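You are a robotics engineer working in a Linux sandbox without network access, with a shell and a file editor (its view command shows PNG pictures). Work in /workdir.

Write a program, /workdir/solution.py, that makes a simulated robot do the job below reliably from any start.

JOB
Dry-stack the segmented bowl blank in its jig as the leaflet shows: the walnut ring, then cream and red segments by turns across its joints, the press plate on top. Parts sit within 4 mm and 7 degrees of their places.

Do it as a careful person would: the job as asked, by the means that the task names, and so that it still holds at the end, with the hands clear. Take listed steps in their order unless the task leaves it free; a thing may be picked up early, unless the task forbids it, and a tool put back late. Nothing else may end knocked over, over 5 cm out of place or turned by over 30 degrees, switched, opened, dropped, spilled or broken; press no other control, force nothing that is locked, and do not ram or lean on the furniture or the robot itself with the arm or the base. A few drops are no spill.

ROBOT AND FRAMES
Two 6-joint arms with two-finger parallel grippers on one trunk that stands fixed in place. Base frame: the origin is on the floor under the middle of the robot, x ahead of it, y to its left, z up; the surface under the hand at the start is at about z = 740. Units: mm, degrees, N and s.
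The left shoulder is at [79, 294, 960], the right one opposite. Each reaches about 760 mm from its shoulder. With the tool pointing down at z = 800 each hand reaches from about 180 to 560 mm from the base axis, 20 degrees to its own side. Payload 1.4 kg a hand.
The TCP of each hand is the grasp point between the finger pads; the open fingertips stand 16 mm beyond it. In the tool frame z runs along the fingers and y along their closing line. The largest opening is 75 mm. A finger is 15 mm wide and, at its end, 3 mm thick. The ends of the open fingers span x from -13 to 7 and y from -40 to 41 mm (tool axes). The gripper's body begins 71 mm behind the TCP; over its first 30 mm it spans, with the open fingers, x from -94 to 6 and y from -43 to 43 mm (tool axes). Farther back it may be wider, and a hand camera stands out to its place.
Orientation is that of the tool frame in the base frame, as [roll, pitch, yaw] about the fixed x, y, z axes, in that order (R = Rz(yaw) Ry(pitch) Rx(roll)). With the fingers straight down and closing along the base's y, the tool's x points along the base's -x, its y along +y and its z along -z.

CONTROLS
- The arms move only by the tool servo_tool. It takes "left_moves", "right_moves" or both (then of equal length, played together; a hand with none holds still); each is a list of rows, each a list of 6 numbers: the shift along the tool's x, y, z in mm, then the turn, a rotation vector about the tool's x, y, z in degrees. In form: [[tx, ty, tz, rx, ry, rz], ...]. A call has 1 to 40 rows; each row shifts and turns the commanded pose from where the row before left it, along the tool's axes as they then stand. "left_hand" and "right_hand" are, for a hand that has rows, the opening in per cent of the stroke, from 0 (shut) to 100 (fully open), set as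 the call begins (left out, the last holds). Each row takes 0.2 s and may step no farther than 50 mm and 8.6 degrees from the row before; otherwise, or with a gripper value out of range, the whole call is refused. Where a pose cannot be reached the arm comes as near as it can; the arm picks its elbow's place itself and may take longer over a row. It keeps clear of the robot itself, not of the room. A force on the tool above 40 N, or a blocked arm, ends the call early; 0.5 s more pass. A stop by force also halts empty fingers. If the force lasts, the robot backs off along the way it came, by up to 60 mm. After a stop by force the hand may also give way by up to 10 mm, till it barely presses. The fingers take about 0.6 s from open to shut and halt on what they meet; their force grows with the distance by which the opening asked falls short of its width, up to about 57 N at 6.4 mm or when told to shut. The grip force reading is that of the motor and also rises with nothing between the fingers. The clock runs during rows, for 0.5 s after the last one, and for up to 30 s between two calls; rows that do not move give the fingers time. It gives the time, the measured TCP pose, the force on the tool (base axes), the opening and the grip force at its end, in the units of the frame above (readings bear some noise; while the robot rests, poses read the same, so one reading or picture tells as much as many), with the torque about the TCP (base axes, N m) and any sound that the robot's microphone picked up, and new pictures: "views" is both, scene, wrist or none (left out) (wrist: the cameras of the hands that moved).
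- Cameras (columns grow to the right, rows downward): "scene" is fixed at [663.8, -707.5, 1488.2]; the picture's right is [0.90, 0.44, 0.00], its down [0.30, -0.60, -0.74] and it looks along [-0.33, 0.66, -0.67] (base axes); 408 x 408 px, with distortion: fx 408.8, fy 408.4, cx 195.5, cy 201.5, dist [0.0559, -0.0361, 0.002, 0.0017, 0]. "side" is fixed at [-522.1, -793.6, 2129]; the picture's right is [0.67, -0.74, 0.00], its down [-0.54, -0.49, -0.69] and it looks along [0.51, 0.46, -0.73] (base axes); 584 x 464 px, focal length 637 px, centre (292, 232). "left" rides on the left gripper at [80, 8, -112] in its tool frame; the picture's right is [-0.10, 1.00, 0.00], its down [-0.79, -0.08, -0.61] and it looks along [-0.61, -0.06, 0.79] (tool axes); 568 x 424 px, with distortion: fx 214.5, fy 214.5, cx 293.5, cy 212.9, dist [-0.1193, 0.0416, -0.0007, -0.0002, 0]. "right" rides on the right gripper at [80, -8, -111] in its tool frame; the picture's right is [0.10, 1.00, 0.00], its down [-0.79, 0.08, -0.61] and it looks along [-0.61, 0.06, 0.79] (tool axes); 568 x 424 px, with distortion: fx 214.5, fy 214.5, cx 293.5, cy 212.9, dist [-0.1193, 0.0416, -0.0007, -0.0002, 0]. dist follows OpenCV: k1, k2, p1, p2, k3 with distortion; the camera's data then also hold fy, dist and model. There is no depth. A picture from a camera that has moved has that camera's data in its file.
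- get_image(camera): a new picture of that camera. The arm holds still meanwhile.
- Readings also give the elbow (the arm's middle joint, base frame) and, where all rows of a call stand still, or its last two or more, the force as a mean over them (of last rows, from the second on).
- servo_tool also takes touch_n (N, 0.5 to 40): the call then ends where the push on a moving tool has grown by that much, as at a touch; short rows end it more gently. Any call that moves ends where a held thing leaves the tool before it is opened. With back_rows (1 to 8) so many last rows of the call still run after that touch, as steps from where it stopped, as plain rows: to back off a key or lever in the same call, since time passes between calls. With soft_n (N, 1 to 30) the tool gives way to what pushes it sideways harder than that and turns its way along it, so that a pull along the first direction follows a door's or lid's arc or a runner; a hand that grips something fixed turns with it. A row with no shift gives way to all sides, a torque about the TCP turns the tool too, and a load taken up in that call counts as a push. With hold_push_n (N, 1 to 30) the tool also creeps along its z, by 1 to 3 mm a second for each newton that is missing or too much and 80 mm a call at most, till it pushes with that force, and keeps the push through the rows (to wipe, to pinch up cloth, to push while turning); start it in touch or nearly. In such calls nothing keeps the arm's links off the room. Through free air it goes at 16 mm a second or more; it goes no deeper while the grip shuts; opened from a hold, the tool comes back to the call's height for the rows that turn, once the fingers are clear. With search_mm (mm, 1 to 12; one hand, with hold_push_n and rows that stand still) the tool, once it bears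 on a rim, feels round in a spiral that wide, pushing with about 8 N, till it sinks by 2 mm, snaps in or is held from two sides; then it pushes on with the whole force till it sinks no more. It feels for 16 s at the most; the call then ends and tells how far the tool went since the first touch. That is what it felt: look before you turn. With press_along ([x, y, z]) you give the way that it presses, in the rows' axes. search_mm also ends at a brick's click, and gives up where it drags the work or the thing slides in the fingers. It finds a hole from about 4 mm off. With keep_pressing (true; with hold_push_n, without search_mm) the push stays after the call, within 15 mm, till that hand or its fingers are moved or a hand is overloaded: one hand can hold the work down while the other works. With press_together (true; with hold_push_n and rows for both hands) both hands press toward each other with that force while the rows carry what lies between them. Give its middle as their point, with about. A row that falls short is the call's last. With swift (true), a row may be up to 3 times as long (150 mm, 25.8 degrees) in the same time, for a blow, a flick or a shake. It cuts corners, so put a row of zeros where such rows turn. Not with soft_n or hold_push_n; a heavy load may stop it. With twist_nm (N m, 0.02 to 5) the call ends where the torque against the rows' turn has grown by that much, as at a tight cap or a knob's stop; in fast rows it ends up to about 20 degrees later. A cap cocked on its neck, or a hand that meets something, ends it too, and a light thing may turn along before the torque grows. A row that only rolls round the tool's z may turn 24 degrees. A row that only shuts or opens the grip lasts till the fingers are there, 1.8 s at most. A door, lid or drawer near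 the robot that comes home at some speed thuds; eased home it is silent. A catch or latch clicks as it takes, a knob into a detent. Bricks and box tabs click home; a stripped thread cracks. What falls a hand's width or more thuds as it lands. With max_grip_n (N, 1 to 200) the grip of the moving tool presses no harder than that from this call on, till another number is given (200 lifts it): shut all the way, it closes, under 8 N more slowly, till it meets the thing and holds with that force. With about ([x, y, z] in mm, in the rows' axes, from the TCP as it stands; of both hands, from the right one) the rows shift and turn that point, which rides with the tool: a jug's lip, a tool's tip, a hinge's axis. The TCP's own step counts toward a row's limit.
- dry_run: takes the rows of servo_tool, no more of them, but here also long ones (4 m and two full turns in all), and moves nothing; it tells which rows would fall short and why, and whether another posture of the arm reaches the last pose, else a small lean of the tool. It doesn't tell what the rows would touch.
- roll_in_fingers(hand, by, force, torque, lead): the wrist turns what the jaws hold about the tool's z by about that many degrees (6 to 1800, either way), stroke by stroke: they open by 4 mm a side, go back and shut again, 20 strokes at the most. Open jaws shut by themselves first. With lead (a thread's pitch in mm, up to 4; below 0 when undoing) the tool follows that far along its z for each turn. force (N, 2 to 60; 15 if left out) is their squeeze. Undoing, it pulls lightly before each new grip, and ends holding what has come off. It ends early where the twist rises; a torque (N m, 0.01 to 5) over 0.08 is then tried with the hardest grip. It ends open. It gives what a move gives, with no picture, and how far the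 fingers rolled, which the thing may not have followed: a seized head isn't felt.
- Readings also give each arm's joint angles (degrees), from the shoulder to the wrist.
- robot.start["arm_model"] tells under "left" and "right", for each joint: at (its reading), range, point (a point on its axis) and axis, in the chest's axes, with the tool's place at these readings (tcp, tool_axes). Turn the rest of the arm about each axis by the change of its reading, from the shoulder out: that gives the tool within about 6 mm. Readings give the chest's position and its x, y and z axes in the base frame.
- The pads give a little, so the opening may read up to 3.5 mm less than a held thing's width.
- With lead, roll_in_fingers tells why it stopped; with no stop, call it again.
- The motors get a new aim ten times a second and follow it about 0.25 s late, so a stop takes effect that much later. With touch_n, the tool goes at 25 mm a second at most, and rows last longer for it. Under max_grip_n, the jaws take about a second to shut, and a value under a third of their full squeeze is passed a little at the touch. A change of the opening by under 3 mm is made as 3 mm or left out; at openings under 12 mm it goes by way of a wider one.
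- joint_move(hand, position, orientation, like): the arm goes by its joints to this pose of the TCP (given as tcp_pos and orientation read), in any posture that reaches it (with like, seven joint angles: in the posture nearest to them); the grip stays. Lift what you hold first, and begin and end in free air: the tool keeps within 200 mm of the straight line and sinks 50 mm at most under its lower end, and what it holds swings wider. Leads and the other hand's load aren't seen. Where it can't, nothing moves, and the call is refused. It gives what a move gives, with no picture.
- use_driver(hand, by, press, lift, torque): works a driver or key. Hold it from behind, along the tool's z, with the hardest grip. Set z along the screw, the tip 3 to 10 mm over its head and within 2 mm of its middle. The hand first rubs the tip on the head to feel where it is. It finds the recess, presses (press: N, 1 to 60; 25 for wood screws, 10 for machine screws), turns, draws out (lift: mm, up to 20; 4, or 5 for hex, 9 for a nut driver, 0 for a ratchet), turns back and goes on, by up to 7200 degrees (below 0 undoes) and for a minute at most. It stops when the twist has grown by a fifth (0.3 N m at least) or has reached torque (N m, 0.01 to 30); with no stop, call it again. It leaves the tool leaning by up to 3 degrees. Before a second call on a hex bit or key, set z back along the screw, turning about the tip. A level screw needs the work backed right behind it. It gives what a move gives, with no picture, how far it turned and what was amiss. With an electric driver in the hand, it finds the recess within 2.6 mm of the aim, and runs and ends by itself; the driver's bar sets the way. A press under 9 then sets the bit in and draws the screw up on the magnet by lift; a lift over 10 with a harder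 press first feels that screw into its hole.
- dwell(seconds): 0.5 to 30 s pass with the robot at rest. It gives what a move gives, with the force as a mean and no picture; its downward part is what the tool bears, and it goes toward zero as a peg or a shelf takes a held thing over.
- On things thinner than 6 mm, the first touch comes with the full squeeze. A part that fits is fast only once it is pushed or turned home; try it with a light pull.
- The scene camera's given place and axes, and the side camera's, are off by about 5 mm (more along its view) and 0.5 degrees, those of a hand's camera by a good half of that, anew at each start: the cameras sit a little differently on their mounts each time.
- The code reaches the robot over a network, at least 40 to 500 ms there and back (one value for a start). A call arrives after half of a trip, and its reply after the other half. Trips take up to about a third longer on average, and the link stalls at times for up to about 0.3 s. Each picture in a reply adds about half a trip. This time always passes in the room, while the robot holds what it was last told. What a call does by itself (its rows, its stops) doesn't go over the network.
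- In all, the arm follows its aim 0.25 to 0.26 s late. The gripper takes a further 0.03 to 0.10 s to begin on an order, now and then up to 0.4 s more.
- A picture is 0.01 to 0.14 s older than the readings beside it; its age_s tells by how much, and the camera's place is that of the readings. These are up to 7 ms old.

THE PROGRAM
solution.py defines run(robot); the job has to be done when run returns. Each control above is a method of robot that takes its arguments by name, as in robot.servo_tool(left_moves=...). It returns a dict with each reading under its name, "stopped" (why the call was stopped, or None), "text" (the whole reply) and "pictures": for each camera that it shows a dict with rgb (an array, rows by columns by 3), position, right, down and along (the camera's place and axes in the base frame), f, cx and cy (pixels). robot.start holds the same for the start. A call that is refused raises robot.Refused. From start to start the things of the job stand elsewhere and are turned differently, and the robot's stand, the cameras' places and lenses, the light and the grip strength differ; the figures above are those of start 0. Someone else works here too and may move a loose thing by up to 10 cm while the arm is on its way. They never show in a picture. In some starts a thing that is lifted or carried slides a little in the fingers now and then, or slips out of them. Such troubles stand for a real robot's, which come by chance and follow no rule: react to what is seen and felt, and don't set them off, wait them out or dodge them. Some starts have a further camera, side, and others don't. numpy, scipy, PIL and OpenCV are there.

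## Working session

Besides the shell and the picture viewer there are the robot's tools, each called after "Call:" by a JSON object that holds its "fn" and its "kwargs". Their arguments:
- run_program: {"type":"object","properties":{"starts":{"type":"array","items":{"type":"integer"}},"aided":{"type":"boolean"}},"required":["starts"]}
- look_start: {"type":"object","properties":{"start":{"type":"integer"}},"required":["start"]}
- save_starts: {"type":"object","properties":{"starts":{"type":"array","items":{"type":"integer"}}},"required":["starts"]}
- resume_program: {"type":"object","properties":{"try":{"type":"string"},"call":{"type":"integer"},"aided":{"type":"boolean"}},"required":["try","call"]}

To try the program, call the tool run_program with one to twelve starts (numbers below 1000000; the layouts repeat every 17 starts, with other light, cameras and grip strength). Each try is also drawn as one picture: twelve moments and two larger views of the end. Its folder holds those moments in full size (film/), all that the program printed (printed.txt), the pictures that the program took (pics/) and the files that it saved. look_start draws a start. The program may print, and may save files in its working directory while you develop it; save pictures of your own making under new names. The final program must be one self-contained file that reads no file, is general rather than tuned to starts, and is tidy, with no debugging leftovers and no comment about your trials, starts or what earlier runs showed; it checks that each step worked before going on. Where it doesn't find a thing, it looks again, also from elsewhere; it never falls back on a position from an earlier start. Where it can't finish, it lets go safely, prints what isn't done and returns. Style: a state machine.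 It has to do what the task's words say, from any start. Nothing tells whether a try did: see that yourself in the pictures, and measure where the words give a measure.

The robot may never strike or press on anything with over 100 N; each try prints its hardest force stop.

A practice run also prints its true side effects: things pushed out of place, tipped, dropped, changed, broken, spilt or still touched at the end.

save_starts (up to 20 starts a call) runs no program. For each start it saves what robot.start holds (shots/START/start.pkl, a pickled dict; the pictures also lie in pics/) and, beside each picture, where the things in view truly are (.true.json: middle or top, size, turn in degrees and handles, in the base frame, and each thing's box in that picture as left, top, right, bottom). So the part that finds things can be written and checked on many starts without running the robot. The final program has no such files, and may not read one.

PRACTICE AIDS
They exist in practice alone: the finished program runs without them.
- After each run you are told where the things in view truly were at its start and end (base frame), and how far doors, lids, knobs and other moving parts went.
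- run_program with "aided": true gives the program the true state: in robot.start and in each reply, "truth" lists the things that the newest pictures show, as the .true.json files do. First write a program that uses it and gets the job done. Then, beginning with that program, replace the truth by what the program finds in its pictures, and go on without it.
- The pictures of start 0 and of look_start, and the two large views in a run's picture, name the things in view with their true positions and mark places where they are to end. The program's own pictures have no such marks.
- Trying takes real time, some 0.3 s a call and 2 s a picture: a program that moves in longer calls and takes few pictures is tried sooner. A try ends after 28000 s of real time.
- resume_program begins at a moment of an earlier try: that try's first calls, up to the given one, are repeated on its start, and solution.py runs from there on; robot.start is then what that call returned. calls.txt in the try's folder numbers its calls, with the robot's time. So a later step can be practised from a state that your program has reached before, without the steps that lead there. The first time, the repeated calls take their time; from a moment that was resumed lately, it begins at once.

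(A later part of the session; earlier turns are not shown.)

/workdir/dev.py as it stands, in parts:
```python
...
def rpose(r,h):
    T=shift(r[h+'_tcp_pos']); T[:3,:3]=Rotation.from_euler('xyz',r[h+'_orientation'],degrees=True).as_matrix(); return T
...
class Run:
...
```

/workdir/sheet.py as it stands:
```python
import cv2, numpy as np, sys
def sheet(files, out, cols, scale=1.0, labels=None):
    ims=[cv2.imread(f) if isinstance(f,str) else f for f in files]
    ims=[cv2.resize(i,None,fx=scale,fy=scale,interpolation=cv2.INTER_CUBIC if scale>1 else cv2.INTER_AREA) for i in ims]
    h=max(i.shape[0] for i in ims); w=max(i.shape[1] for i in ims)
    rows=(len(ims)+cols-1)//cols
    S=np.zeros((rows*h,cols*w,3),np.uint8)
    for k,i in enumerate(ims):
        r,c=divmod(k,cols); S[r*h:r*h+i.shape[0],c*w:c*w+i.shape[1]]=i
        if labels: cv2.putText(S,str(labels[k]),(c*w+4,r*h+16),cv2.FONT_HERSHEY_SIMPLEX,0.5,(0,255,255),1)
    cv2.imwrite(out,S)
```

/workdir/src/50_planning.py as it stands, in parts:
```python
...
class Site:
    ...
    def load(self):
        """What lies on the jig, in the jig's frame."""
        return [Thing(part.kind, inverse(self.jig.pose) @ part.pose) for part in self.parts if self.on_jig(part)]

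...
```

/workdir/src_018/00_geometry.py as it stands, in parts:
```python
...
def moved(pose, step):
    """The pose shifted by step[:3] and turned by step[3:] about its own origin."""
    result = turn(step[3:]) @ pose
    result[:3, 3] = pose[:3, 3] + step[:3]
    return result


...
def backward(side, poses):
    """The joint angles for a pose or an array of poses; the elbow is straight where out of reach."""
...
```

```bash
cd /workdir && cat src/25_finding.py; cat hook.py; cat pr2.sh; cat pr.sh
```

```text
# ---------------------------------------------------------- finding things

class Thing:
    def __init__(self, kind, pose, merit=0.0, shape=None):
        self.kind, self.pose, self.merit = kind, pose, merit
        self.shape = shape or SHAPES[kind]

    @property
    def position(self):
        return self.pose[:3, 3]

    @property
    def tilt(self):
        return angle_between(self.pose[:3, 2], Z)

    @property
    def corners(self):
        return carry(self.pose, self.shape.corners)

    def distance(self, points):
        return self.shape.distance(carry(inverse(self.pose), points))

    def gap(self, point):
        """The level distance from its middle to a point."""
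        return np.hypot(*(self.position - point)[:2])


def silhouette(view, solids):
    mask = np.zeros(view.unobstructed.shape, np.uint8)
    for corners in solids:
        if ((corners - view.eye) @ view.pose[:3, 2]).min() > 10:
            cv2.fillConvexPoly(mask, cv2.convexHull((16 * view.project(corners)).astype(np.int32)), 1, shift=4)
    return mask


def resting_turns():
    """The ways in which a segment may lie: flat, propped on something, or upright."""
    rests = [np.eye(4), turn(90 * X), turn(-90 * X), turn(90 * X) @ turn(112.5 * Z)]
    rests += [turn(tilt * direction(axis)) for tilt in (17, 30) for axis in range(0, 360, 45)]
    return np.array([turn(yaw * Z) @ rest for rest in rests for yaw in range(0, 360, 10)])


RESTING_TURNS = resting_turns()
LIES_FLAT = RESTING_TURNS[:, 2, 2] > 0.999
COMPASS = np.array([direction(angle)[:2] for angle in range(0, 360, 15)])
SEGMENT_FACES = np.array([[3, 2, 1, 0], [4, 5, 6, 7], [0, 1, 5, 4], [1, 2, 6, 5], [2, 3, 7, 6], [3, 0, 4, 7]])
UNSEEN, DOUBTFUL, CONVINCING, FAIR, SURE = 0.35, 0.53, 0.6, 0.68, 0.8  # merits


def distinct(poses, count, apart=22):
    """The first few poses that differ from all before them."""
    chosen = []
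    for pose in poses:
        if len(chosen) < count and all(np.linalg.norm(step_between(other, pose)) > apart for other in chosen):
            chosen.append(pose)
    return chosen


def patches(mask):
    """The separate patches of a mask that are large enough to be of a segment."""
    count, labels, stats, _ = cv2.connectedComponentsWithStats(
        cv2.morphologyEx(mask.astype(np.uint8), cv2.MORPH_OPEN, disc(3)), connectivity=4)
    return [(labels == label).astype(np.uint8) for label in range(1, count)
            if 100 < stats[label, cv2.CC_STAT_AREA] < 20000]


def matching_poses(view, patch, corners, height):
    """The resting poses in which the outline of these corners best matches that of the patch."""
    rays = view.rays[patch > cv2.erode(patch, disc(1))]
    sight = unit(unit(rays).mean(0))
    centre = view.eye + sight * (height - view.eye[2]) / sight[2]
    across = unit(np.cross(sight, view.pose[:3, 1]))
    screen = np.array([across, np.cross(sight, across)])

    def extents(lines):
        flat = lines @ screen.T * (np.linalg.norm(centre - view.eye) / (lines @ sight))[..., None]
        return (flat @ COMPASS.T).max(-2)

    miss = extents(rays) - extents(centre + corners - view.eye)
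    offsets = 2 * miss @ COMPASS / len(COMPASS)
    miss -= offsets @ COMPASS.T
    cost = np.hypot(miss.std(1), 0.35 * miss.mean(1)) - 0.5 * LIES_FLAT
    lines = centre + offsets @ screen - view.eye
    places = view.eye + lines * (height - view.eye[2]) / lines[:, 2:]
    return distinct([shift(places[best]) @ RESTING_TURNS[best] for best in np.argsort(cost)[:60]
                     if cost[best] < min(3.2, cost.min() + 1.2)], 5)


def face_normals(faces):
    return unit(np.cross(faces[..., 2, :] - faces[..., 0, :], faces[..., 3, :] - faces[..., 1, :]))


def resting_corners(kind):
    return np.einsum('bij,cj->bci', RESTING_TURNS[:, :3, :3], SHAPES[kind].corners)


def poses_by_outline(view, kind, patch, height):
    return matching_poses(view, patch, resting_corners(kind), height)


def poses_by_top(view, kind, patch, height):
    """Takes each plain region of the patch for a segment's upper face."""
    faces = resting_corners(kind)[:, SEGMENT_FACES]
    tops = faces[np.arange(len(faces)), face_normals(faces)[..., 2].argmax(1)]
    plain = view.smooth('edges', 0.8) @ [1, 0, 1] < 0.4
    return [pose for region in patches(patch & plain)
            for pose in matching_poses(view, cv2.dilate(region, disc(2)), tops, height)]


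def poses_by_sweep(view, kind, patch, height):
    """The poses of a flat segment, anywhere on the patch, whose top best matches the picture's edges."""
    rays = view.rays[cv2.erode(patch, disc(3)) > 0]
    places = view.eye + rays * (height + THICKNESS / 2 - view.eye[2]) / rays[:, 2:]
    centres = np.unique((places / 3).round(), axis=0) * [3, 3, 0] + height * Z
    if not 0 < len(centres) < 700:
        return []
    shape, turns = SHAPES[kind], RESTING_TURNS[LIES_FLAT]
    upper = shape.points[:, 2] > THICKNESS / 2 - 0.1
    points, tangents = (np.einsum('bij,pj->bpi', turns[:, :3, :3], v[upper]) for v in (shape.points, shape.tangents))
    middle = centres.mean(0) + points
    x, y = np.moveaxis(unit(view.project(middle + tangents) - view.project(middle)), -1, 0)
    tensor = sample(view.smooth('edges', 1.6), view.project(centres[:, None, None] + points))
    score = np.einsum('cbpk,bpk->cb', tensor, np.dstack([y * y - 0.25, -x * y, x * x - 0.25]))
    ranking = zip(*np.unravel_index(np.argsort(-score, axis=None)[:80], score.shape))
    return distinct([shift(centres[c]) @ turns[b] for c, b in ranking], 4)


def top_up(pose):
    """A segment is the same either way up."""
    return pose if pose[2, 2] >= 0 else pose @ turn(180 * Y)


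def judge(view, kind, fit, others):
    """The part as fitted, with a merit for how well its edges and its colour explain the picture."""
    if kind == 'plate':
        return judge_plate(view, fit)
    segment = Thing(kind, top_up(fit.pose))
    faces = segment.corners[SEGMENT_FACES]
    top, body = (silhouette(view, [part]) for part in (faces[face_normals(faces)[:, 2].argmax()], segment.corners))
    in_front = [thing.corners for thing in others if thing.kind == kind or thing.position[2] > segment.position[2] + 6]
    open_to_view = view.unobstructed & (silhouette(view, in_front) == 0)
    inside = (3 * cv2.erode(top, disc(1)) + cv2.erode(body, disc(1))) * open_to_view
    around = (cv2.dilate(body, disc(4)) > cv2.dilate(body, disc(1))) & open_to_view
    if inside.sum() > 40 and around.any():
        tint = view.tints[kind]
        colour = ramp(np.average(tint, weights=inside), 0.2, 0.92) - 0.3 * tint[around].mean()
        sunk = view.table - segment.corners[:, 2].min()
        segment.merit = fit.support * colour - 0.07 * ramp(segment.tilt, 4, 10) - 0.3 * ramp(sunk, 6, 14)
    return segment


def lie_doubt(pose, level, height):
    """How far a segment may be off this pose; one that seems to lie flat is taken to."""
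    tilt = 0.7 if pose[2, 2] > 0.997 else 5.0
    return spread(level, level, height, tilt, tilt, 6)


def try_pose(view, kind, pose, known):
    sight = (pose[:3, 3] - view.eye) / (pose[2, 3] - view.eye[2])
    doubt = lie_doubt(pose, 2, 1)
    doubt[:3, :3] += 6 ** 2 * np.outer(sight, sight)
    return judge(view, kind, locate(view, SHAPES[kind], pose, doubt, known), known)


def guess_segments(view, kind, known, heights, near=None):
    """Every fair reading of the patches of one colour as segments, but for the known things."""
    mask = (view.tints[kind] > 0.5) & view.workplace
    mask &= cv2.dilate(silhouette(view, [thing.corners for thing in known if thing.kind == kind]), disc(2)) == 0
    if near is not None:
        mask &= silhouette(view, [near + box((-45, -45, -15), (45, 45, 15))]) > 0
    guesses = []
    for patch in patches(mask):
        patch = cv2.dilate(patch, disc(3)) & mask
        for method, height in itertools.product((poses_by_outline, poses_by_top, poses_by_sweep), heights):
            if cv2.erode(patch, disc(3)).sum() > 20:
                tried = [try_pose(view, kind, pose, known) for pose in method(view, kind, patch, height)]
                guesses += [guess for guess in tried if guess.merit > CONVINCING]
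                explained = silhouette(view, [guess.corners for guess in tried if guess.merit > SURE])
                patch = patch & (cv2.dilate(explained, disc(2)) == 0)
    return [guess for guess in guesses if near is None or guess.gap(near) < 30]


def cross_check(views, guess, known):
    """The guess refined by all the views that show its place well; its merit is their mean."""
    pose, doubt, merits = guess.pose, lie_doubt(guess.pose, 4, 4), []
    for view in sorted(views, key=lambda view: np.linalg.norm(view.eye - guess.position)):
        if len(merits) < 4 and view.shows_all(guess.corners):
            fit = locate(view, guess.shape, pose, doubt, known)
            merits.append(judge(view, guess.kind, fit, known).merit)
            if merits[-1] > CONVINCING:
                pose, doubt = fit.pose, fit.covariance + lie_doubt(pose, 4, 4) / 9
    return Thing(guess.kind, pose, np.maximum([guess.merit, *merits], UNSEEN).mean())


def find_segments(views, kind, known, heights):
    """The segments of one kind that the views agree on, the surest first."""
    guesses = [guess for view in views for guess in guess_segments(view, kind, known, heights)]
    guesses.sort(key=lambda guess: -guess.merit)
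    poses, found = distinct([guess.pose for guess in guesses], 60, 16), []
    guesses = [guess for guess in guesses if any(guess.pose is pose for pose in poses)]
    for segment in sorted((cross_check(views, guess, known) for guess in guesses), key=lambda found: -found.merit):
        if segment.merit > CONVINCING and all(other.distance(segment.position) > 7.5 for other in [*known, *found]):
            found.append(segment)
    return found


def confirm(views, kind, pose, doubt, others, handicap=0.0):
    """The part drawn onto the nearest edges of these views; its merit is their mean."""
    fits = [refine(view, SHAPES[kind], pose, pose, doubt, others) for view in views]
    merits = np.maximum([judge(view, kind, fit, others).merit for view, fit in zip(views, fits)], UNSEEN)
    step = np.average([step_between(pose, fit.pose) for fit in fits], 0, merits ** 4)
    return Thing(kind, top_up(moved(pose, step)), merits.mean() - handicap)


def best_of(guesses):
    return max(guesses, key=lambda guess: guess.merit)


def hold_doubt(tool):
    """How far a held part may be from where it was gripped; the pads leave it little play across them."""
    axes = np.kron(np.eye(2), tool[:3, :3])
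    return axes @ spread(1.2, 0.7, 1.5, 0.5, 0.7, 0.6) @ axes.T


SLIDES = np.array([[x, 0, z, 0, swing, 0] for x in range(-12, 13) for z in range(-6, 11) for swing in range(-6, 7, 3)])


def find_slide(view, shape, hold):
    """The part's pose in the tool's frame: as gripped, unless slid or swung it explains the picture far better."""
    def oddness(fit):
        return np.linalg.norm(step_between(gripped, fit.pose) / [6, 6, 6, 12, 12, 12])

    def worth(fit):
        return fit.support * min(fit.count / firm.count, 1) - 0.04 * oddness(fit)

    gripped, doubt = view.tool @ hold, hold_doubt(view.tool)
    firm = locate(view, shape, gripped, doubt)
    if firm.support > 0.92 or firm.count < FEWEST_PIECES:
        return hold
    seeds, steps = [], SLIDES @ np.kron(np.eye(2), view.tool[:3, :3].T)
    for swing in (0, -15, 15):
        pose = moved(gripped, np.r_[0, 0, 0, swing * view.tool[:3, 1]])
        outline = Outline(view, shape, pose, ())
        if outline.count >= FEWEST_PIECES:
            score = outline.match(view, steps, 0.8) - 0.005 * np.linalg.norm(SLIDES[:, :3], axis=1)
            seeds += distinct((moved(pose, steps[best]) for best in np.argsort(-score)[:60]), 5, 5)
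    slid = max((refine(view, shape, seed, seed, 4 * doubt) for seed in seeds), key=worth)
    return inverse(view.tool) @ slid.pose if worth(slid) > firm.support + 0.07 else hold


KERNEL = CELL * np.dstack(np.meshgrid(*[np.arange(-36, 37)] * 2, indexing='ij'))
KERNEL_RADIUS = np.linalg.norm(KERNEL, axis=-1)


def ring_mean(layer, seen, inner, outer, weights=1.0):
    """For each cell, the layer's mean on a ring about it; what isn't seen counts for a little against."""
    ring = (KERNEL_RADIUS >= inner) & (KERNEL_RADIUS <= outer)
    total, share = (cv2.filter2D(image.astype(np.float32), -1, (kernel / ring.sum()).astype(np.float32),
                                 borderType=cv2.BORDER_CONSTANT)
                    for image, kernel in ((layer * seen, ring * weights), (seen, ring)))
    return total / (share + 0.25)


def peaks(score, count=3):
    for _ in range(count):
        place = GRID[np.unravel_index(score.argmax(), score.shape)]
        yield place
        score = np.where(np.linalg.norm(GRID - place, axis=-1) < 40, score.min(), score)


def find_jig(view, last=None, load=()):
    """The fit of the jig, anywhere or round its last pose and turned nearly as it was; `load` rides on it."""
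    floor, yaw = view.table + JIG_HEIGHT, 0.0 if last is None else heading(last[:3, 0])
    fence, seen = view.overhead(view.tints['fence'], floor + FENCE_HEIGHT)
    white, _ = view.overhead(view.tints['white'], floor)
    score = ring_mean(fence, seen, 57, 72) + ring_mean(white, seen, 72, 84) - ring_mean(white, seen, 92, 106)
    if load:
        score -= 10 * (np.linalg.norm(GRID - last[:2, 3], axis=-1) > 125)
    fits = []
    for place, extra in itertools.product(peaks(score), (0, -15, 15)):
        pose = shift([*place, floor]) @ turn((yaw + extra) * Z)
        others = [Thing(thing.kind, pose @ thing.pose) for thing in load]
        doubt = spread(6, 6, 2, 0.6, 0.6, 6) if load else spread(8, 8, 8, 3, 3, 6)
        fits.append(locate(view, SHAPES['jig'], pose, doubt, others))
    best = max(fits, key=lambda fit: fit.support * min(fit.count, 90))
    if best.support < 0.75 or best.count < 45:
        return None
    best.pose = best.pose @ turn(-45 * round(step_between(turn(yaw * Z), best.pose)[5] / 45) * Z)
    return best


def judge_plate(view, fit):
    top = view.project(carry(fit.pose, np.array([42 * direction(a) + PLATE_HEIGHT * Z for a in range(0, 360, 10)])))
    shown = view.shows(top)
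    wood = np.maximum(view.tints['plate'], view.tints['table'])
    colour = sample(wood, top)[shown].mean() if fit.count > 30 and shown.any() else 0.0
    return Thing('plate', fit.pose, fit.support * ramp(colour, 0.0, 0.5))


def find_plates(views):
    """The plate, found by its round edge, as a list of one or none."""
    guesses = []
    for view in views:
        height = view.table + TRAY_HEIGHT
        light, seen = view.overhead(cv2.GaussianBlur(view.image.mean(-1), (0, 0), 1), height + PLATE_HEIGHT)
        slope = np.dstack(np.gradient(light))
        slope /= np.linalg.norm(slope, axis=-1, keepdims=True) + 0.04
        score = -sum(ring_mean(slope[..., k], seen, 56, 64, unit(KERNEL)[..., k]) for k in (0, 1))
        for place in peaks(score):
            fit = locate(view, SHAPES['plate'], shift([*place, height]), spread(5, 5, 5, 2, 2, 0.1))
            guesses.append((judge_plate(view, fit), fit.count))
    plate = max(guesses, key=lambda guess: guess[0].merit * min(guess[1], 80))[0]
    return [plate] if plate.merit > CONVINCING else []


class Ground:
    """A map of the trays, and of how much level room there is at each place on them or on the table."""

    def __init__(self, views, table):
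        self.table = table
        grey, bare = (self.vote(views, tint, height) for tint, height in (('tray', TRAY_HEIGHT), ('table', 0)))
        for operation, radius in ((cv2.MORPH_OPEN, 1), (cv2.MORPH_CLOSE, 12), (cv2.MORPH_OPEN, 14)):
            grey = cv2.morphologyEx(grey, operation, disc(radius))
        trays = np.zeros_like(grey)
        for contour in cv2.findContours(grey, cv2.RETR_EXTERNAL, cv2.CHAIN_APPROX_SIMPLE)[0]:
            cv2.fillConvexPoly(trays, cv2.boxPoints(cv2.minAreaRect(contour)).round().astype(np.int32), 1)
        self.tray = cv2.dilate(trays, disc(2))
        levels = (cv2.medianBlur(bare, 5) * (1 - self.tray), cv2.erode(trays, disc(1)))
        self.room = CELL * np.max([cv2.distanceTransform(level, cv2.DIST_L2, 5) for level in levels], axis=0)

    def vote(self, views, tint, height):
        votes = 0.0
        for view in views:
            layer, seen = view.overhead(view.tints[tint], self.table + height)
            votes += seen * (layer - 0.5) / (np.sum((GRID - view.eye[:2]) ** 2, -1) + 200 ** 2) ** 2
        return (votes > 0).astype(np.uint8)

    def distance(self, points):
        cells = ((points[..., :2] - WORKPLACE[0]) / CELL).round().astype(int).clip(0, np.array(self.tray.shape) - 1)
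        return points[..., 2] - self.table - TRAY_HEIGHT * self.tray[cells[..., 0], cells[..., 1]]


# ======================= development only
import pickle, time as _time
np.set_printoptions(precision=1, suppress=True, linewidth=200)
LOG = []
KIND = {'walnut segment': 'walnut', 'maple segment': 'cream', 'padauk segment': 'red', 'ring jig': 'jig'}
class Recorder:
    def __init__(s, robot):
        s.robot, s.start, s.Refused, s.n, s.truth, s.t, s.state = robot, robot.start, robot.Refused, 0, None, 0, ''
    def __getattr__(s, name):
        def call(**kw):
            s.n += 1
            r = getattr(s.robot, name)(**kw)
            s.t = r.get('time_s', s.t)
            if name == 'get_image':
                s.truth = r.get('truth'); s.rgb = r['pictures'][kw['camera']]['rgb']
            else:
                LOG.append(dict(type='call', n=s.n, name=name, state=s.state, kw=kw, r={k: v for k, v in r.items() if k not in ('pictures', 'truth')}))
            return r
        return call
def _truth_of(rec, kind, pos):
    c = [t for t in rec.truth or [] if KIND.get(t['name']) == kind]
    return min(c, key=lambda t: np.linalg.norm(t['centre'] - pos)) if c else None
def _belief(job):
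    return dict(jig=job.site.jig and job.site.jig.pose.copy(), parts=[(p.kind, p.pose.copy()) for p in job.site.parts], hold=job.hold,
                part=job.site.parts.index(job.move.part) if job.move and job.move.part in job.site.parts else None,
                goal=job.move and job.move.goal(), first=job.first_hold)
def _worst(job):
    S = job.site; out = []
    for p in S.parts:
        if S.on_jig(p):
            m = min((step_between(pl, inverse(S.jig.pose) @ p.pose) for pl in STEPS[p.kind]), key=lambda m: np.linalg.norm(m[:3]))
            out.append([np.hypot(*m[:2]), abs(m[2]), np.hypot(*m[3:5]), abs(m[5]) * (p.kind != 'plate')])
    return np.max(out, 0) if out else None
def run(robot):
    rec = Recorder(robot); job = Job(rec)
    look = Arm.look
    def logged_look(arm):
        v = look(arm)
        LOG.append(dict(type='view', n=rec.n, state=rec.state, arm=arm.name, q=arm.q, opening=arm.opening, truth=rec.truth, tool=v.tool, mount=arm.calibration.mount,
                        table=arm.table, jpg=cv2.imencode('.png', rec.rgb)[1], before=_belief(job)))
        return v
    Arm.look = logged_look
    def wrap(name):
        f = getattr(job, name)
        def state():
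            rec.state = name; m0 = job.move
            try: return f()
            finally:
                LOG.append(dict(type='state', name=name, n=rec.n, t=rec.t, after=_belief(job)))
                m = job.move; s = ''
                if name == 'plan' and m and m is not m0:
                    s = f"{m.part.kind} {m.part.position} tilt {m.part.tilt:.0f} {m.arm.name} cost {m.cost:.1f} lean {angle_between(m.grip[:3,2],-Z):.0f} -> {'jig' if m.in_jig else 'spot'} {m.end[:3,3]}"
                if name == 'survey': s = f"{[(k, sum(p.kind == k for p in job.site.parts)) for k in STEPS]} merit {min([p.merit for p in job.site.parts] or [0]):.2f}"
                if name == 'verify': s = f"{job.step} worst {_worst(job)}"
                if name == 'inspect' and m.in_jig: s = f"miss {step_between(np.eye(4), inverse(job.site.jig.pose @ m.end) @ m.part.pose)[[0,1,2,5]]}"
                if name == 'draw_jig': s = f'{m.origin[:2,3]} -> {m.end[:2,3]} at {job.site.jig.position}'
                if s or name not in ('approach', 'grip', 'carry', 'release', 'fit_segment', 'plan', 'inspect'): print(f'[{rec.n} {rec.t:.0f}s {_time.process_time():.0f}c] {name} {s}', flush=True)
        state.__name__ = name
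        setattr(job, name, state)
    for name in ('calibrate survey plan approach grip carry fit_segment fit_plate set_aside release inspect recover draw_jig verify finish').split():
        if hasattr(job, name): wrap(name)
    for name in ('take_aim', 'track_jig', 'look_at_jig', 'touch_down', 'look_for'):
        def wrap2(name, f):
            def g(*a):
                try: return f(*a)
                finally:
                    LOG.append(dict(type=name, n=rec.n, after=_belief(job)))
                    if name == 'look_for': print(f'   [{rec.n}] look_for {a[0].kind} {a[0].position} {a[0] in job.site.parts}', flush=True)
            setattr(job, name, g)
        wrap2(name, getattr(job, name))
    job.MOST_MOVES = DEV_MOVES or job.MOST_MOVES; job.MOST_MISHAPS = DEV_MISHAPS or job.MOST_MISHAPS
    try: job.run()
    except Exception:
        import traceback; print(traceback.format_exc())
    finally:
        pickle.dump(dict(log=LOG, cal={a.name: (a.calibration.values, a.calibration.given_mount) for a in job.arms},
                         start={k: v for k, v in robot.start.items()}), open('log.pkl', 'wb'))
        print(' ' * 3000)
#!/bin/bash
# one-line digest of runs: only the unusual lines
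for r in "$@"; do
echo "== $r: $(grep -c '] plan' runs/$r/printed.txt) plans, $(grep -c '] verify' runs/$r/printed.txt) verifies, $(grep -c -- '-> spot' runs/$r/printed.txt) spots"
grep -v '^ *$' runs/$r/printed.txt | grep -B1 -v '] recover\|] set_aside\|] plan\|] inspect\|] verify\|] calibrate\|] fit_plate\|] finish\|] survey\|look_for.*True' | grep -v '^--' | sed 's/  */ /g; s/ [0-9]*s [0-9]*c//; s/\[ /[/g' | cut -c1-120 | head -${N:-24}
done
#!/bin/bash
# compact print of a run's log: pr.sh RUN [from-line [count]]
grep -v '^ *$' runs/$1/printed.txt | grep -v '] recover\|] set_aside' | sed 's/  */ /g; s/ [0-9]*s [0-9]*c//; s/\[ /[/g' | cut -c1-110 | tail -n +${2:-1} | head -${3:-200}
```

```bash
cd /workdir && cat dev.py an1.py chk4.py drw0.py
```

```text
import glob, pickle, sys, time
exec(''.join(open(f).read() for f in sorted(glob.glob('/workdir/src/*.py'))))
from sheet import sheet
np.set_printoptions(precision=2,suppress=True,linewidth=200)
def rpose(r,h):
    T=shift(r[h+'_tcp_pos']); T[:3,:3]=Rotation.from_euler('xyz',r[h+'_orientation'],degrees=True).as_matrix(); return T
def cpose(p):
    T=shift(p['position']); T[:3,:3]=Rotation.from_matrix(np.array([p['right'],p['down'],p['along']]).T).as_matrix(); return T
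def overlay(view,items,scale=2,crop=None,gamma=1):
    im=(np.exp(view.image)-12).clip(0,255)[...,::-1]; im=(255*(im/255)**gamma).astype(np.uint8)
    o=np.zeros(2)
    if crop is not None:
        c,r=crop; o=np.clip(np.array(c).round().astype(int)-r,0,[im.shape[1]-2*r,im.shape[0]-2*r]); im=im[o[1]:o[1]+2*r,o[0]:o[0]+2*r]
    im=cv2.resize(im,None,fx=scale,fy=scale,interpolation=cv2.INTER_CUBIC)
    for it in items:
        shape,pose=it[:2]; col=it[2] if len(it)>2 else (0,255,0)
        O=Outline(view,shape,pose,it[3] if len(it)>3 else ())
        for u,t in zip(O.pixels,O.along):
            a,b=[tuple((((u+s*t-o+.5)*scale-.5)*16).astype(int)) for s in(-1.2,1.2)]
            cv2.line(im,a,b,col,1,cv2.LINE_AA,4)
    return im
def load_run(run,use=None,verbose=False):
    """calibrated views of a probe log"""
    L=[l for l in pickle.load(open(f'runs/{run}/log.pkl','rb')) if l[4]['pictures']]; lens={}; cal={}; S=[]; D=[]; n={'left':0,'right':0}
    for l in L:
        h=l[0]; r=l[4]; p=r['pictures'][h]; T=rpose(r,h); side=1 if h=='left' else -1
        if h not in lens:
            lens[h]=Lens(p); ms=[inverse(rpose(m[4],h))@cpose(m[4]['pictures'][h]) for m in L if m[0]==h]
            cal[h]=Calibration(side,moved(ms[0],np.mean([step_between(ms[0],m) for m in ms],0)))
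        q=backward(side,T); D.append((h,q,r)); n[h]+=1
        v=View(p['rgb'],lens[h],cal[h].tool(q),cal[h].mount,r[h+'_gripper_width'],740)
        J=[t for t in r['truth'] if t['name']=='ring jig']
        if not J or (use and n[h]>use): continue
        f=locate(v,SHAPES['jig'],shift([*J[0]['centre'][:2],765.5])@turn(J[0]['yaw']*Z),spread(15,15,8,3,3,5))
        if f.count>90 and f.support>.85: S.append(Sighting(cal[h],q,v,f)); S[-1].truth=J[0]
    t0=time.time(); table=calibrate([cal['left'],cal['right']],S)
    if verbose:
        print(run,len(S),'table',round(table,1),'t',round(time.time()-t0,1))
        for h in cal:
            E=np.array([step_between(shift([*s.truth['centre'][:2],table+JIG_HEIGHT])@turn(s.truth['yaw']*Z),s.pose) for s in S if s.calibration is cal[h]])
            print('  ',h[0],cal[h].values,'\n       err mean',E.mean(0),'sd',E.std(0))
    return D,cal,lens,table
def views_of(D,cal,lens,table):
    for h,q,r in D: yield h,r,View(r['pictures'][h]['rgb'],lens[h],cal[h].tool(q),cal[h].mount,r[h+'_gripper_width'],table)
KIND={'walnut segment':'walnut','maple segment':'cream','padauk segment':'red','ring jig':'jig'}
def load_cal(run,name='cal.pkl'):
    L=[l for l in pickle.load(open(f'runs/{run}/log.pkl','rb')) if l[4]['pictures']]
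    C,table=pickle.load(open(f'runs/{run}/{name}','rb')); cal={};lens={};D=[]
    for l in L:
        h=l[0]; r=l[4]; side=1 if h=='left' else -1
        if h not in lens: lens[h]=Lens(r['pictures'][h]); cal[h]=Calibration(side,C[h][1]); cal[h].adopt(C[h][0])
        D.append((h,backward(side,rpose(r,h)),r))
    return D,cal,lens,table
class Run:
    def __init__(s,name):
        d=pickle.load(open(f'runs/{name}/log.pkl','rb')); s.log=d['log']; s.start=d['start']; s.cal={}
        s.lens={h:Lens(d['start']['pictures'][h]) for h in('left','right')}
        for h,(v,m) in d['cal'].items(): s.cal[h]=Calibration(1 if h=='left' else -1,m); s.cal[h].adopt(v)
        s.views=[e for e in s.log if e['type']=='view']
    def view(s,e):
        if isinstance(e,int): e=min(s.views,key=lambda v:abs(v['n']-e))
        return View(cv2.imdecode(e['jpg'],1),s.lens[e['arm']],e['tool'],e['mount'],e['opening'],e['table'])
    def entry(s,n): return min(s.views,key=lambda v:abs(v['n']-n))
    def after(s,e,kind):
        return next((x['after'] for x in s.log if x['type']==kind and x['n']==e['n']),None)
def tpose(t):
    if t['name']=='ring jig': return shift([*t['centre'][:2],765.5])@turn(t['yaw']*Z)
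    return shift(t['centre'])@turn((t['yaw']+180)*Z)
def tnear(e,kind,pos):
    c=[t for t in e['truth'] or [] if KIND.get(t['name'])==kind]
    return min(c,key=lambda t:np.linalg.norm(t['centre']-pos)) if c else None
def site_of(b,arms=None):
    S=Site(arms); S.jig=Thing('jig',b['jig']); S.parts=[Thing(k,p) for k,p in b['parts']]; return S
class FakeRobot:
    def __init__(s,start): s.start=start
def arms_of(R):
    A=[Arm(FakeRobot(R.start),h) for h in('left','right')]
    for a in A: a.calibration=R.cal[a.name]; a.table=R.views[-1]['table']
    return A
def site_at(R,n):
    """the belief as of call n, with the ground from the first survey"""
    e=[x for x in R.log if x['type']=='state' and x['n']<=n][-1]; S=site_of(e['after'],arms_of(R))
    if not hasattr(R,'ground'): R.ground=Ground([R.view(v) for v in R.views if v['state']=='survey'][:10],R.views[-1]['table'])
    S.ground=R.ground; return S
from dev import *
R=Run(sys.argv[1]); a,b=int(sys.argv[2]),int(sys.argv[3])
last={}; B=None
for e in R.log:
    if e['type']=='call':
        h=e['kw'].get('hand') or ('left' if 'left_moves' in e['kw'] else 'right')
        if h+'_tcp_pos' not in e['r']: continue
        side=1 if h=='left' else -1
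        q=backward(side,rpose(e['r'],h)); T=R.cal[h].tool(q)
        if a<=e['n']<=b:
            m=step_between(np.eye(4),inverse(B['goal'])@T@B['hold']).round(1) if B and B['hold'] is not None else T[:3,3].round(1)
            print(e['n'],e['state'][:5],len(e['kw'].get(h+'_moves',[])),m,'dq',(q-last.get(h,q)).round(1),'Fz',round(e['r'][h+'_force'][2]),e['r']['stopped'] or '')
        last[h]=q
    elif e['type'] in('take_aim','state','touch_down'):
        B=e['after']
        if a<=e['n']<=b and e['type']!='state':
            V=R.entry(e['n']); k=B['parts'][B['part']][0]; t=tnear(V,k,(T@B['hold'])[:3,3]); J=tnear(V,'jig',T[:3,3]); s=''
            if t and J:
                J=tpose(J); J=J@turn(-45*round(step_between(B['jig'],J)[5]/45)*Z)
                s=step_between(np.eye(4),inverse(J@inverse(B['jig'])@B['goal'])@tpose(t))[[0,1,2,5]].round(1)
            print('   '+e['type'][:5],step_between(np.eye(4),inverse(B['goal'])@T@B['hold']).round(1),'true',s,'q',q.round(0))
from dev import *
# true state of the load after each inspect
for name in sys.argv[1:]:
    R=Run(name); out=[]
    for e in R.views:
        if e['state']!='inspect' or not e['truth']: continue
        J=[t for t in e['truth'] if t['name']=='ring jig']
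        if not J: continue
        Jt=tpose(J[0]); w=[]
        for t in e['truth']:
            k=KIND[t['name']]
            if k!='jig' and np.hypot(*(t['centre'][:2]-Jt[:2,3]))<90:
                places=STEPS['walnut'] if k=='walnut' else STEPS['cream']+STEPS['red']
                m=min((step_between(pl,inverse(Jt)@tpose(t)) for pl in places),key=lambda m:np.linalg.norm(m[:3]))
                w.append([np.hypot(*m[:2]),abs(m[2]),t['tilt'],abs(m[5])])
        if w: w=np.max(w,0); out.append(f"{e['n']}:{w[0]:.1f}/{w[1]:.0f}/{w[2]:.0f}/{w[3]:.0f}")
    print(name,*out)
from dev import *
R=Run(sys.argv[1]); a,b=int(sys.argv[2]),int(sys.argv[3]); last=None
for e in R.log:
    if e['type']=='call' and a<=e['n']<=b and 'left_tcp_pos' in e['r']:
        h=sys.argv[4] if len(sys.argv)>4 else 'left'
        q=backward(R.cal[h].side,rpose(e['r'],h)); T=R.cal[h].tool(q)
        print(e['n'],len(e['kw'].get(h+'_moves',[])),T[:3,3].round(1),q.round(1),'tilt',round(angle_between(T[:3,2],-Z),1),'F',np.round(e['r'][h+'_force']),e['r'][h+'_gripper_width'])
```

```bash
cd /workdir && grep -n get_image probe_*.py | head; ls runs/018_start14 runs/018_start14/pics | head -20; sed -n 310,318p runs/018_start14/calls.txt | cut -c1-200; ls runs/018_start14/pics | sed -n 60,64p; python - <<'E'
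import pickle,glob
for r in sorted(glob.glob('runs/008_*'))[:1]:
    L=pickle.load(open(r+'/log.pkl','rb'))
    for l in L:
        if l[4]['pictures']:
            print(l[4].keys()); print(l[4]['text'][:600]); print({k:v for k,v in list(l[4]['pictures'].values())[0].items() if k!='rgb'}); break
E
```

```text
probe_ctl.py:68:            L.take(robot.servo_tool(left_moves=[[0]*6]*4,left_hand=w)); PIC.append((L.r,robot.get_image(camera='right')))
runs/018_start14:
calls.txt
film
film.png
log.pkl
pics
printed.txt
solution.py

runs/018_start14/pics:
000_left.json
000_left.png
000_right.json
000_right.png
000_scene.json
000_scene.png
000_side.json
000_side.png
005_left.json
005_left.png
310 543.7 s get_image
311 545.9 s servo_tool
312 546.8 s servo_tool
313 549.6 s servo_tool
314 549.7 s get_image
315 551.4 s servo_tool
316 552.4 s servo_tool
317 553.6 s servo_tool
318 554.8 s servo_tool
091_left.png
097_left.json
097_left.png
1001_left.json
1001_left.png
dict_keys(['stopped', 'text', 'time_s', 'left_tcp_pos', 'left_orientation', 'left_force', 'left_mean force', 'left_torque', 'left_gripper_width', 'left_finger_force', 'left_joint angles', 'left_elbow', 'right_tcp_pos', 'right_orientation', 'right_force', 'right_mean force', 'right_torque', 'right_gripper_width', 'right_finger_force', 'right_joint angles', 'right_elbow', "left joints allow a turn about the tool's z of", 'chest position', 'chest axes', 'truth', 'pictures'])
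time_s: 3.8
left_tcp_pos: [300.6, 130.5, 982.4]
left_orientation: [-179.9, -0.3, 145.9]
left_force: [-4.7, 3.8, -2.7]
left_mean force: [-4.96, 3.69, -2.87]
left_torque: [0.01, 0.02, 0.07]
left_gripper_width: 75.0
left_finger_force: 0.0
left_joint angles: [34.9, 14.8, 0.0, 87.3, 78.2, 89.9, 0.8]
left_elbow: [132.1, 250.1, 1215.1]
right_tcp_pos: [284.3, -351.5, 999.4]
right_orientation: [-179.6, 0.2, 179.4]
right_force: [5.1, -0.5, 1.8]
right_mean force: [4.62, -0.53, 1.98]
right_torque: [-0.05, -0.06, -0.07]
right_gripper_width: 75.0
right_finger_force: 0.1
right_joint angles: [-10.7, 0.1, 0.0,
{'position': array([ 239.5,  182.2, 1095. ]), 'right': array([ 0.6391,  0.7692, -0.0032]), 'down': array([ 0.6119, -0.5059,  0.608 ]), 'along': array([ 0.466 , -0.3905, -0.7939]), 'f': 214.5, 'cx': 293.5, 'cy': 212.9, 'fy': 214.5, 'dist': array([-0.1193,  0.0416, -0.0007, -0.0002,  0.    ]), 'model': 'radial', 'age_s': 0.027}
```

```bash
cd /workdir && python an1.py 018_start14 305 322; echo; python an1.py 018_start27 318 335
```

```text
305 grip 7 [394.7 447.4 771.6] dq [-0.1  3.1  1.8 -5.2  0.  -0.1] Fz 0 
306 grip 6 [394.6 447.3 771.7] dq [-0.   0.1 -0.2  0.2 -0.1  0.1] Fz 0 
307 grip 7 [396.7 447.8 795.9] dq [ 0.1 -3.  -1.8  4.8  0.1 -0. ] Fz 0 
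308 carry 8 [-300.2 -277.1   66.8   -0.4   -0.3 -152.7] dq [ 0.  -6.5 -5.1 11.5 -0.1 -0.1] Fz 0 
309 carry 40 [ 1.3  0.  66.7  0.2 -0.4 -0.1] dq [ 41.5  38.9 -68.4  29.1  -0.8 194.1] Fz -1 
   take_ [ 1.9 -1.3 65.3  0.7  0.2  0.1] true [ 2.6 -1.  66.5  0. ] q [26. 64. 35. 84. 91. 85.]
311 fit_s 7 [ 0.3 12.7 27.1  0.4 -0.  -0.1] dq [ -0.1   9.9 -10.8   1.3  -0.2  -0.3] Fz 0 
312 fit_s 2 [ 0.4 11.  20.1 -0.3 -0.  -0.1] dq [ 0.   0.9 -0.2 -0.   0.1  0. ] Fz -1 
313 fit_s 10 [-0.1 16.6  8.   1.2 -0.  -0. ] dq [-0.  -1.5  5.7 -5.7 -0.1  0. ] Fz 2 
   take_ [ 1.3 12.1  5.3  0.5  0.1 -0.3] true [ 2.  12.4  5.5  0. ] q [25. 74. 29. 79. 91. 85.]
   touch [-2.1 16.9  5.   1.2 -0.1  0. ] true [ 2.  12.4  5.5  0. ] q [25. 74. 29. 79. 91. 85.]
315 fit_s 5 [-0.4  8.7  2.4 -0.7 -0.1 -0.1] dq [0.1 0.1 0.4 1.4 0.1 0.1] Fz -1 
316 fit_s 2 [-1.8 12.8 11.1  0.7 -0.2  0.2] dq [-0.2 -1.6  1.3 -1.  -0.1  0.1] Fz 0 
317 fit_s 2 [ 0.   8.   3.2 -0.3 -0.7  0.3] dq [-0.  -0.1  2.1 -0.9 -0.5  0.1] Fz -2 
318 fit_s 2 [-0.4  7.7  2.6 -0.2 -0.7  0.3] dq [-0.  -0.5  1.1 -0.7 -0.  -0. ] Fz -1 
319 fit_s 2 [ 0.8  9.2  6.1  0.4 -0.8  0.3] dq [ 0.1 -0.8  0.9 -0.6 -0.2  0.1] Fz 0 
320 fit_s 2 [ 0.  10.3  6.6  0.5 -0.6  0.3] dq [-0.   0.4 -0.9  0.4  0.2  0. ] Fz -1 
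321 fit_s 2 [ 0.4 11.8  9.2  0.9 -0.6  0.2] dq [ 0.1 -0.2 -0.2 -0.   0.1 -0. ] Fz 0 
   take_ [-0.6 15.8 12.1  1.4 -0.6  0.2] true [ 3.  10.6 13.5  0. ] q [26. 71. 34. 78. 90. 85.]

318 carry 40 [ 0.2  1.4 62.8  0.  -0.1 -0.6] dq [ 16.7  -8.   15.3  -7.5   0.  190.2] Fz 0 
319 carry 4 [-0.   1.7 62.2  0.  -0.2 -0. ] dq [-0.1 -0.1  0.2 -0.2 -0.1  0.5] Fz 0 
   take_ [-1.2  1.5 62.3  0.2  0.5 -0.1] true [ 0.1  1.3 63.5 -1. ] q [31. 51. 60. 67. 89. 98.]
321 fit_s 7 [ 1.3 15.  21.5  0.2  0.1 -0. ] dq [-0.1  6.1 -1.9 -4.3 -0.4  0. ] Fz -1 
322 fit_s 2 [ 0.2 10.1 21.6 -0.8  0.5 -0.3] dq [ 0.1 -0.1  0.   1.1  0.3 -0.3] Fz 1 
323 fit_s 2 [ 0.4 12.9 22.3 -0.2  0.6 -0.3] dq [ 0.   0.  -0.2 -0.4  0.2  0. ] Fz -1 
324 fit_s 10 [-0.7 13.5  3.   0.1  0.2 -0. ] dq [-0.2  1.   2.7 -4.  -0.4  0.1] Fz 3 
   take_ [ 1.2 13.3  3.8  0.1  0.1 -0.4] true [ 3.1 13.1  5.5 -1. ] q [31. 58. 61. 60. 89. 98.]
   touch [ 0.4 13.5  5.   0.   0.2 -0.2] true [ 3.1 13.1  5.5 -1. ] q [31. 58. 61. 60. 89. 98.]
326 fit_s 5 [ 0.2 12.1  6.2 -0.2  0.1 -0.2] dq [-0.  -0.3  0.2  0.2 -0.1 -0. ] Fz -1 
327 fit_s 2 [ 0.6  9.9  6.3 -0.6  0.1 -0.3] dq [ 0.1 -0.1  0.1  0.3 -0.1 -0. ] Fz 0 
328 fit_s 2 [ 1.  11.9  7.2 -0.1  0.3  0. ] dq [ 0.1 -0.2  0.1 -0.4  0.3  0.4] Fz -2 
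329 fit_s 2 [ 0.6 14.5 11.   0.3  0.6 -0. ] dq [ 0.  -0.  -0.9  0.5  0.4  0. ] Fz 0 
330 fit_s 2 [-0.2 12.5 13.  -0.3  0.9 -0.1] dq [ 0.   0.1 -0.6  1.2  0.2 -0.1] Fz 0 
331 fit_s 2 [-1.  12.4  6.4 -0.8  1.  -0. ] dq [-0.1  1.2 -0.7  0.2  0.   0. ] Fz -1 
332 fit_s 2 [ 1.4 15.7 12.1 -0.4  0.5 -0.3] dq [ 0.1  0.  -1.4  0.7 -0.4 -0.2] Fz 0 
333 fit_s 2 [ 1.2 17.6 15.5 -0.1  0.8 -0.4] dq [ 0.1 -0.  -0.8  0.6  0.3 -0. ] Fz 0 
334 carry 8 [ 163.   -26.7   89.9    0.9    0.7 -141.5] dq [-0.2 -1.8 -8.   9.8 -0.1 -0.1] Fz 1 
335 carry 40 [27.1 -9.3 89.2 -0.2  0.  40.1] dq [  23.7   -9.3   16.9   -7.9   -0.1 -154.7] Fz -1 
```

```bash
cd /workdir && cat runs/018_start14/pics/314_left.json; echo; cat > aim3.py <<'E'
from dev import *
# commanded joint angles (integrated from the rows) against the measured ones
R=Run(sys.argv[1]); a,b=int(sys.argv[2]),int(sys.argv[3]); cmd={h:rpose(R.start,h) for h in('left','right')}; last={}
for e in R.log:
    if e['type']!='call': continue
    h=e['kw'].get('hand') or ('left' if 'left_moves' in e['kw'] else 'right'); side=1 if h=='left' else -1
    qs=[]
    if e['name']=='joint_move':
        cmd[h]=rpose({h+'_tcp_pos':e['kw']['position'],h+'_orientation':e['kw']['orientation']},h)
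    else:
        for row in e['kw'][h+'_moves']:
            cmd[h]=cmd[h]@moved(np.eye(4),np.array(row)); qs.append(backward(side,cmd[h]))
    q=backward(side,rpose(e['r'],h))
    if a<=e['n']<=b:
        f=lambda v:' '.join(f'{x:5.2f}' for x in v[1:4])
        print(e['n'],e['name'][:5],len(qs),'t',e['r']['time_s'],'| pull',f(qs[0]-last[h]) if len(qs)==2 else ' '*17,'| end-start',f(backward(side,cmd[h])-last[h]),'| got',f(q-last[h]),'| q-cmd',f(q-backward(side,cmd[h])),'F',np.round(e['r'][h+'_force']))
    last[h]=q
E
python aim3.py 018_start14 309 322; python aim3.py 018_start27 318 335
```

```text
309 servo 40 t 543.6 | pull                   | end-start 39.08 -68.72 28.92 | got 38.86 -68.41 29.06 | q-cmd -0.22  0.30  0.13 F [-5.  3. -1.]
311 servo 7 t 545.9 | pull                   | end-start 10.44 -11.34  1.28 | got  9.86 -10.80  1.26 | q-cmd -0.58  0.54 -0.02 F [ 1. -1.  0.]
312 servo 2 t 546.8 | pull  3.11 -0.20 -0.90 | end-start  0.38 -0.20 -0.15 | got  0.87 -0.17 -0.01 | q-cmd  0.49  0.03  0.14 F [ 0.  1. -1.]
313 servo 10 t 549.6 | pull                   | end-start -0.96  7.11 -6.78 | got -1.47  5.72 -5.74 | q-cmd -0.51 -1.39  1.04 F [ 2. -2.  2.]
315 servo 5 t 551.4 | pull                   | end-start  0.04 -1.56  2.34 | got  0.09  0.39  1.42 | q-cmd  0.05  1.95 -0.92 F [-1.  0. -1.]
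316 servo 2 t 552.4 | pull -4.08 -0.20 -1.14 | end-start -0.90 -0.20 -0.19 | got -1.61  1.25 -1.04 | q-cmd -0.71  1.45 -0.85 F [ 6. -3.  0.]
317 servo 2 t 553.6 | pull -0.16  1.94 -1.26 | end-start -0.16  0.34 -0.31 | got -0.09  2.07 -0.93 | q-cmd  0.07  1.73 -0.62 F [-5.  0. -2.]
318 servo 2 t 554.8 | pull -0.16 -4.00  1.38 | end-start -0.16 -1.40  0.38 | got -0.45  1.05 -0.70 | q-cmd -0.29  2.45 -1.08 F [-2.  0. -1.]
319 servo 2 t 555.8 | pull -3.83 -0.20 -1.35 | end-start -0.88 -0.20 -0.41 | got -0.83  0.86 -0.62 | q-cmd  0.05  1.06 -0.21 F [ 6. -3. -0.]
320 servo 2 t 556.8 | pull -0.16 -2.81  0.00 | end-start -0.16 -0.84  0.00 | got  0.38 -0.89  0.39 | q-cmd  0.54 -0.05  0.39 F [ 1. -0. -1.]
321 servo 2 t 557.8 | pull -0.16 -2.35  1.03 | end-start -0.16 -0.73  0.17 | got -0.22 -0.16 -0.02 | q-cmd -0.06  0.57 -0.19 F [ 4. -2. -0.]
318 servo 40 t 754.2 | pull                   | end-start -10.15 16.50 -8.40 | got -7.98 15.29 -7.54 | q-cmd  2.17 -1.21  0.86 F [ 8. -4. -0.]
319 servo 4 t 756.1 | pull                   | end-start -0.67  0.58 -0.21 | got -0.05  0.25 -0.22 | q-cmd  0.61 -0.33 -0.01 F [-1.  0.  0.]
321 servo 7 t 759.4 | pull                   | end-start  5.17 -0.72 -4.71 | got  6.11 -1.90 -4.27 | q-cmd  0.95 -1.18  0.44 F [-0.  0. -1.]
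322 servo 2 t 760.8 | pull -0.16 -0.20  2.05 | end-start -0.16 -0.20  0.63 | got -0.07  0.03  1.09 | q-cmd  0.09  0.23  0.46 F [-4.  2.  1.]
323 servo 2 t 762.3 | pull -0.16 -0.20 -1.94 | end-start -0.16 -0.20 -0.40 | got  0.01 -0.19 -0.40 | q-cmd  0.17  0.01  0.00 F [ 1. -1. -1.]
324 servo 10 t 765.3 | pull                   | end-start  1.12  3.83 -5.63 | got  0.98  2.69 -4.02 | q-cmd -0.14 -1.14  1.61 F [ 3. -4.  3.]
326 servo 5 t 768.2 | pull                   | end-start -0.96  0.42  0.16 | got -0.26  0.23  0.21 | q-cmd  0.69 -0.19  0.06 F [ 3. -1. -1.]
327 servo 2 t 769.6 | pull -3.21 -0.20  0.99 | end-start -0.50 -0.20  0.27 | got -0.08  0.14  0.34 | q-cmd  0.42  0.34  0.07 F [-3.  2. -0.]
328 servo 2 t 771.1 | pull -3.44 -0.20 -1.34 | end-start -0.52 -0.20 -0.17 | got -0.16  0.05 -0.36 | q-cmd  0.35  0.25 -0.20 F [ 0.  1. -2.]
329 servo 2 t 772.5 | pull -3.31 -0.20  0.76 | end-start -0.40 -0.20  0.18 | got -0.03 -0.87  0.55 | q-cmd  0.37 -0.67  0.37 F [-4.  3. -0.]
330 servo 2 t 773.9 | pull -0.16 -0.20  1.73 | end-start -0.16 -0.20  0.56 | got  0.06 -0.64  1.21 | q-cmd  0.22 -0.44  0.65 F [-3.  2. -0.]
331 servo 2 t 775.3 | pull  3.03 -0.20 -1.32 | end-start  0.32 -0.20 -0.22 | got  1.19 -0.74  0.16 | q-cmd  0.87 -0.54  0.38 F [-5.  2. -1.]
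332 servo 2 t 776.8 | pull -3.46 -0.20  0.88 | end-start -0.46 -0.20  0.23 | got  0.04 -1.35  0.75 | q-cmd  0.50 -1.15  0.52 F [-4.  2. -0.]
333 servo 2 t 778.2 | pull -0.16  2.61  0.00 | end-start -0.16  0.50  0.00 | got -0.00 -0.81  0.55 | q-cmd  0.16 -1.30  0.55 F [-7.  4. -0.]
334 servo 8 t 781.3 | pull                   | end-start -2.32 -7.38  9.34 | got -1.77 -8.02  9.77 | q-cmd  0.56 -0.64  0.43 F [ 4. -3.  1.]
335 servo 40 t 790.5 | pull                   | end-start -11.33 18.09 -8.93 | got -9.27 16.92 -7.91 | q-cmd  2.06 -1.17  1.02 F [ 6. -8. -1.]cat: runs/018_start14/pics/314_left.json: No such file or directory
```

```bash
cd /workdir && ls runs/018_start14/pics | grep '^3[01]' | tr '\n' ' '; ls runs/018_start14/pics | wc -l; grep -c get_image runs/018_start14/calls.txt; grep get_image runs/018_start14/calls.txt | awk '$1>295 && $1<325'; cat runs/018_start14/pics/005_left.json
```

```text
305_left.json 305_left.png 309_left.json 309_left.png 317_left.json 317_left.png 392
192
299 514.7 s get_image
303 524.3 s get_image
310 543.7 s get_image
314 549.7 s get_image
322 557.8 s get_image
{"position": [224.2, 188.3, 1102.2], "right": [0.6688, 0.7434, -0.0048], "down": [0.5878, -0.5249, 0.6156], "along": [0.4551, -0.4145, -0.7881], "f": 214.5, "cx": 293.5, "cy": 212.9, "fy": 214.5, "dist": [-0.1193, 0.0416, -0.0007, -0.0002, 0], "model": "radial", "age_s": 0.041}
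```

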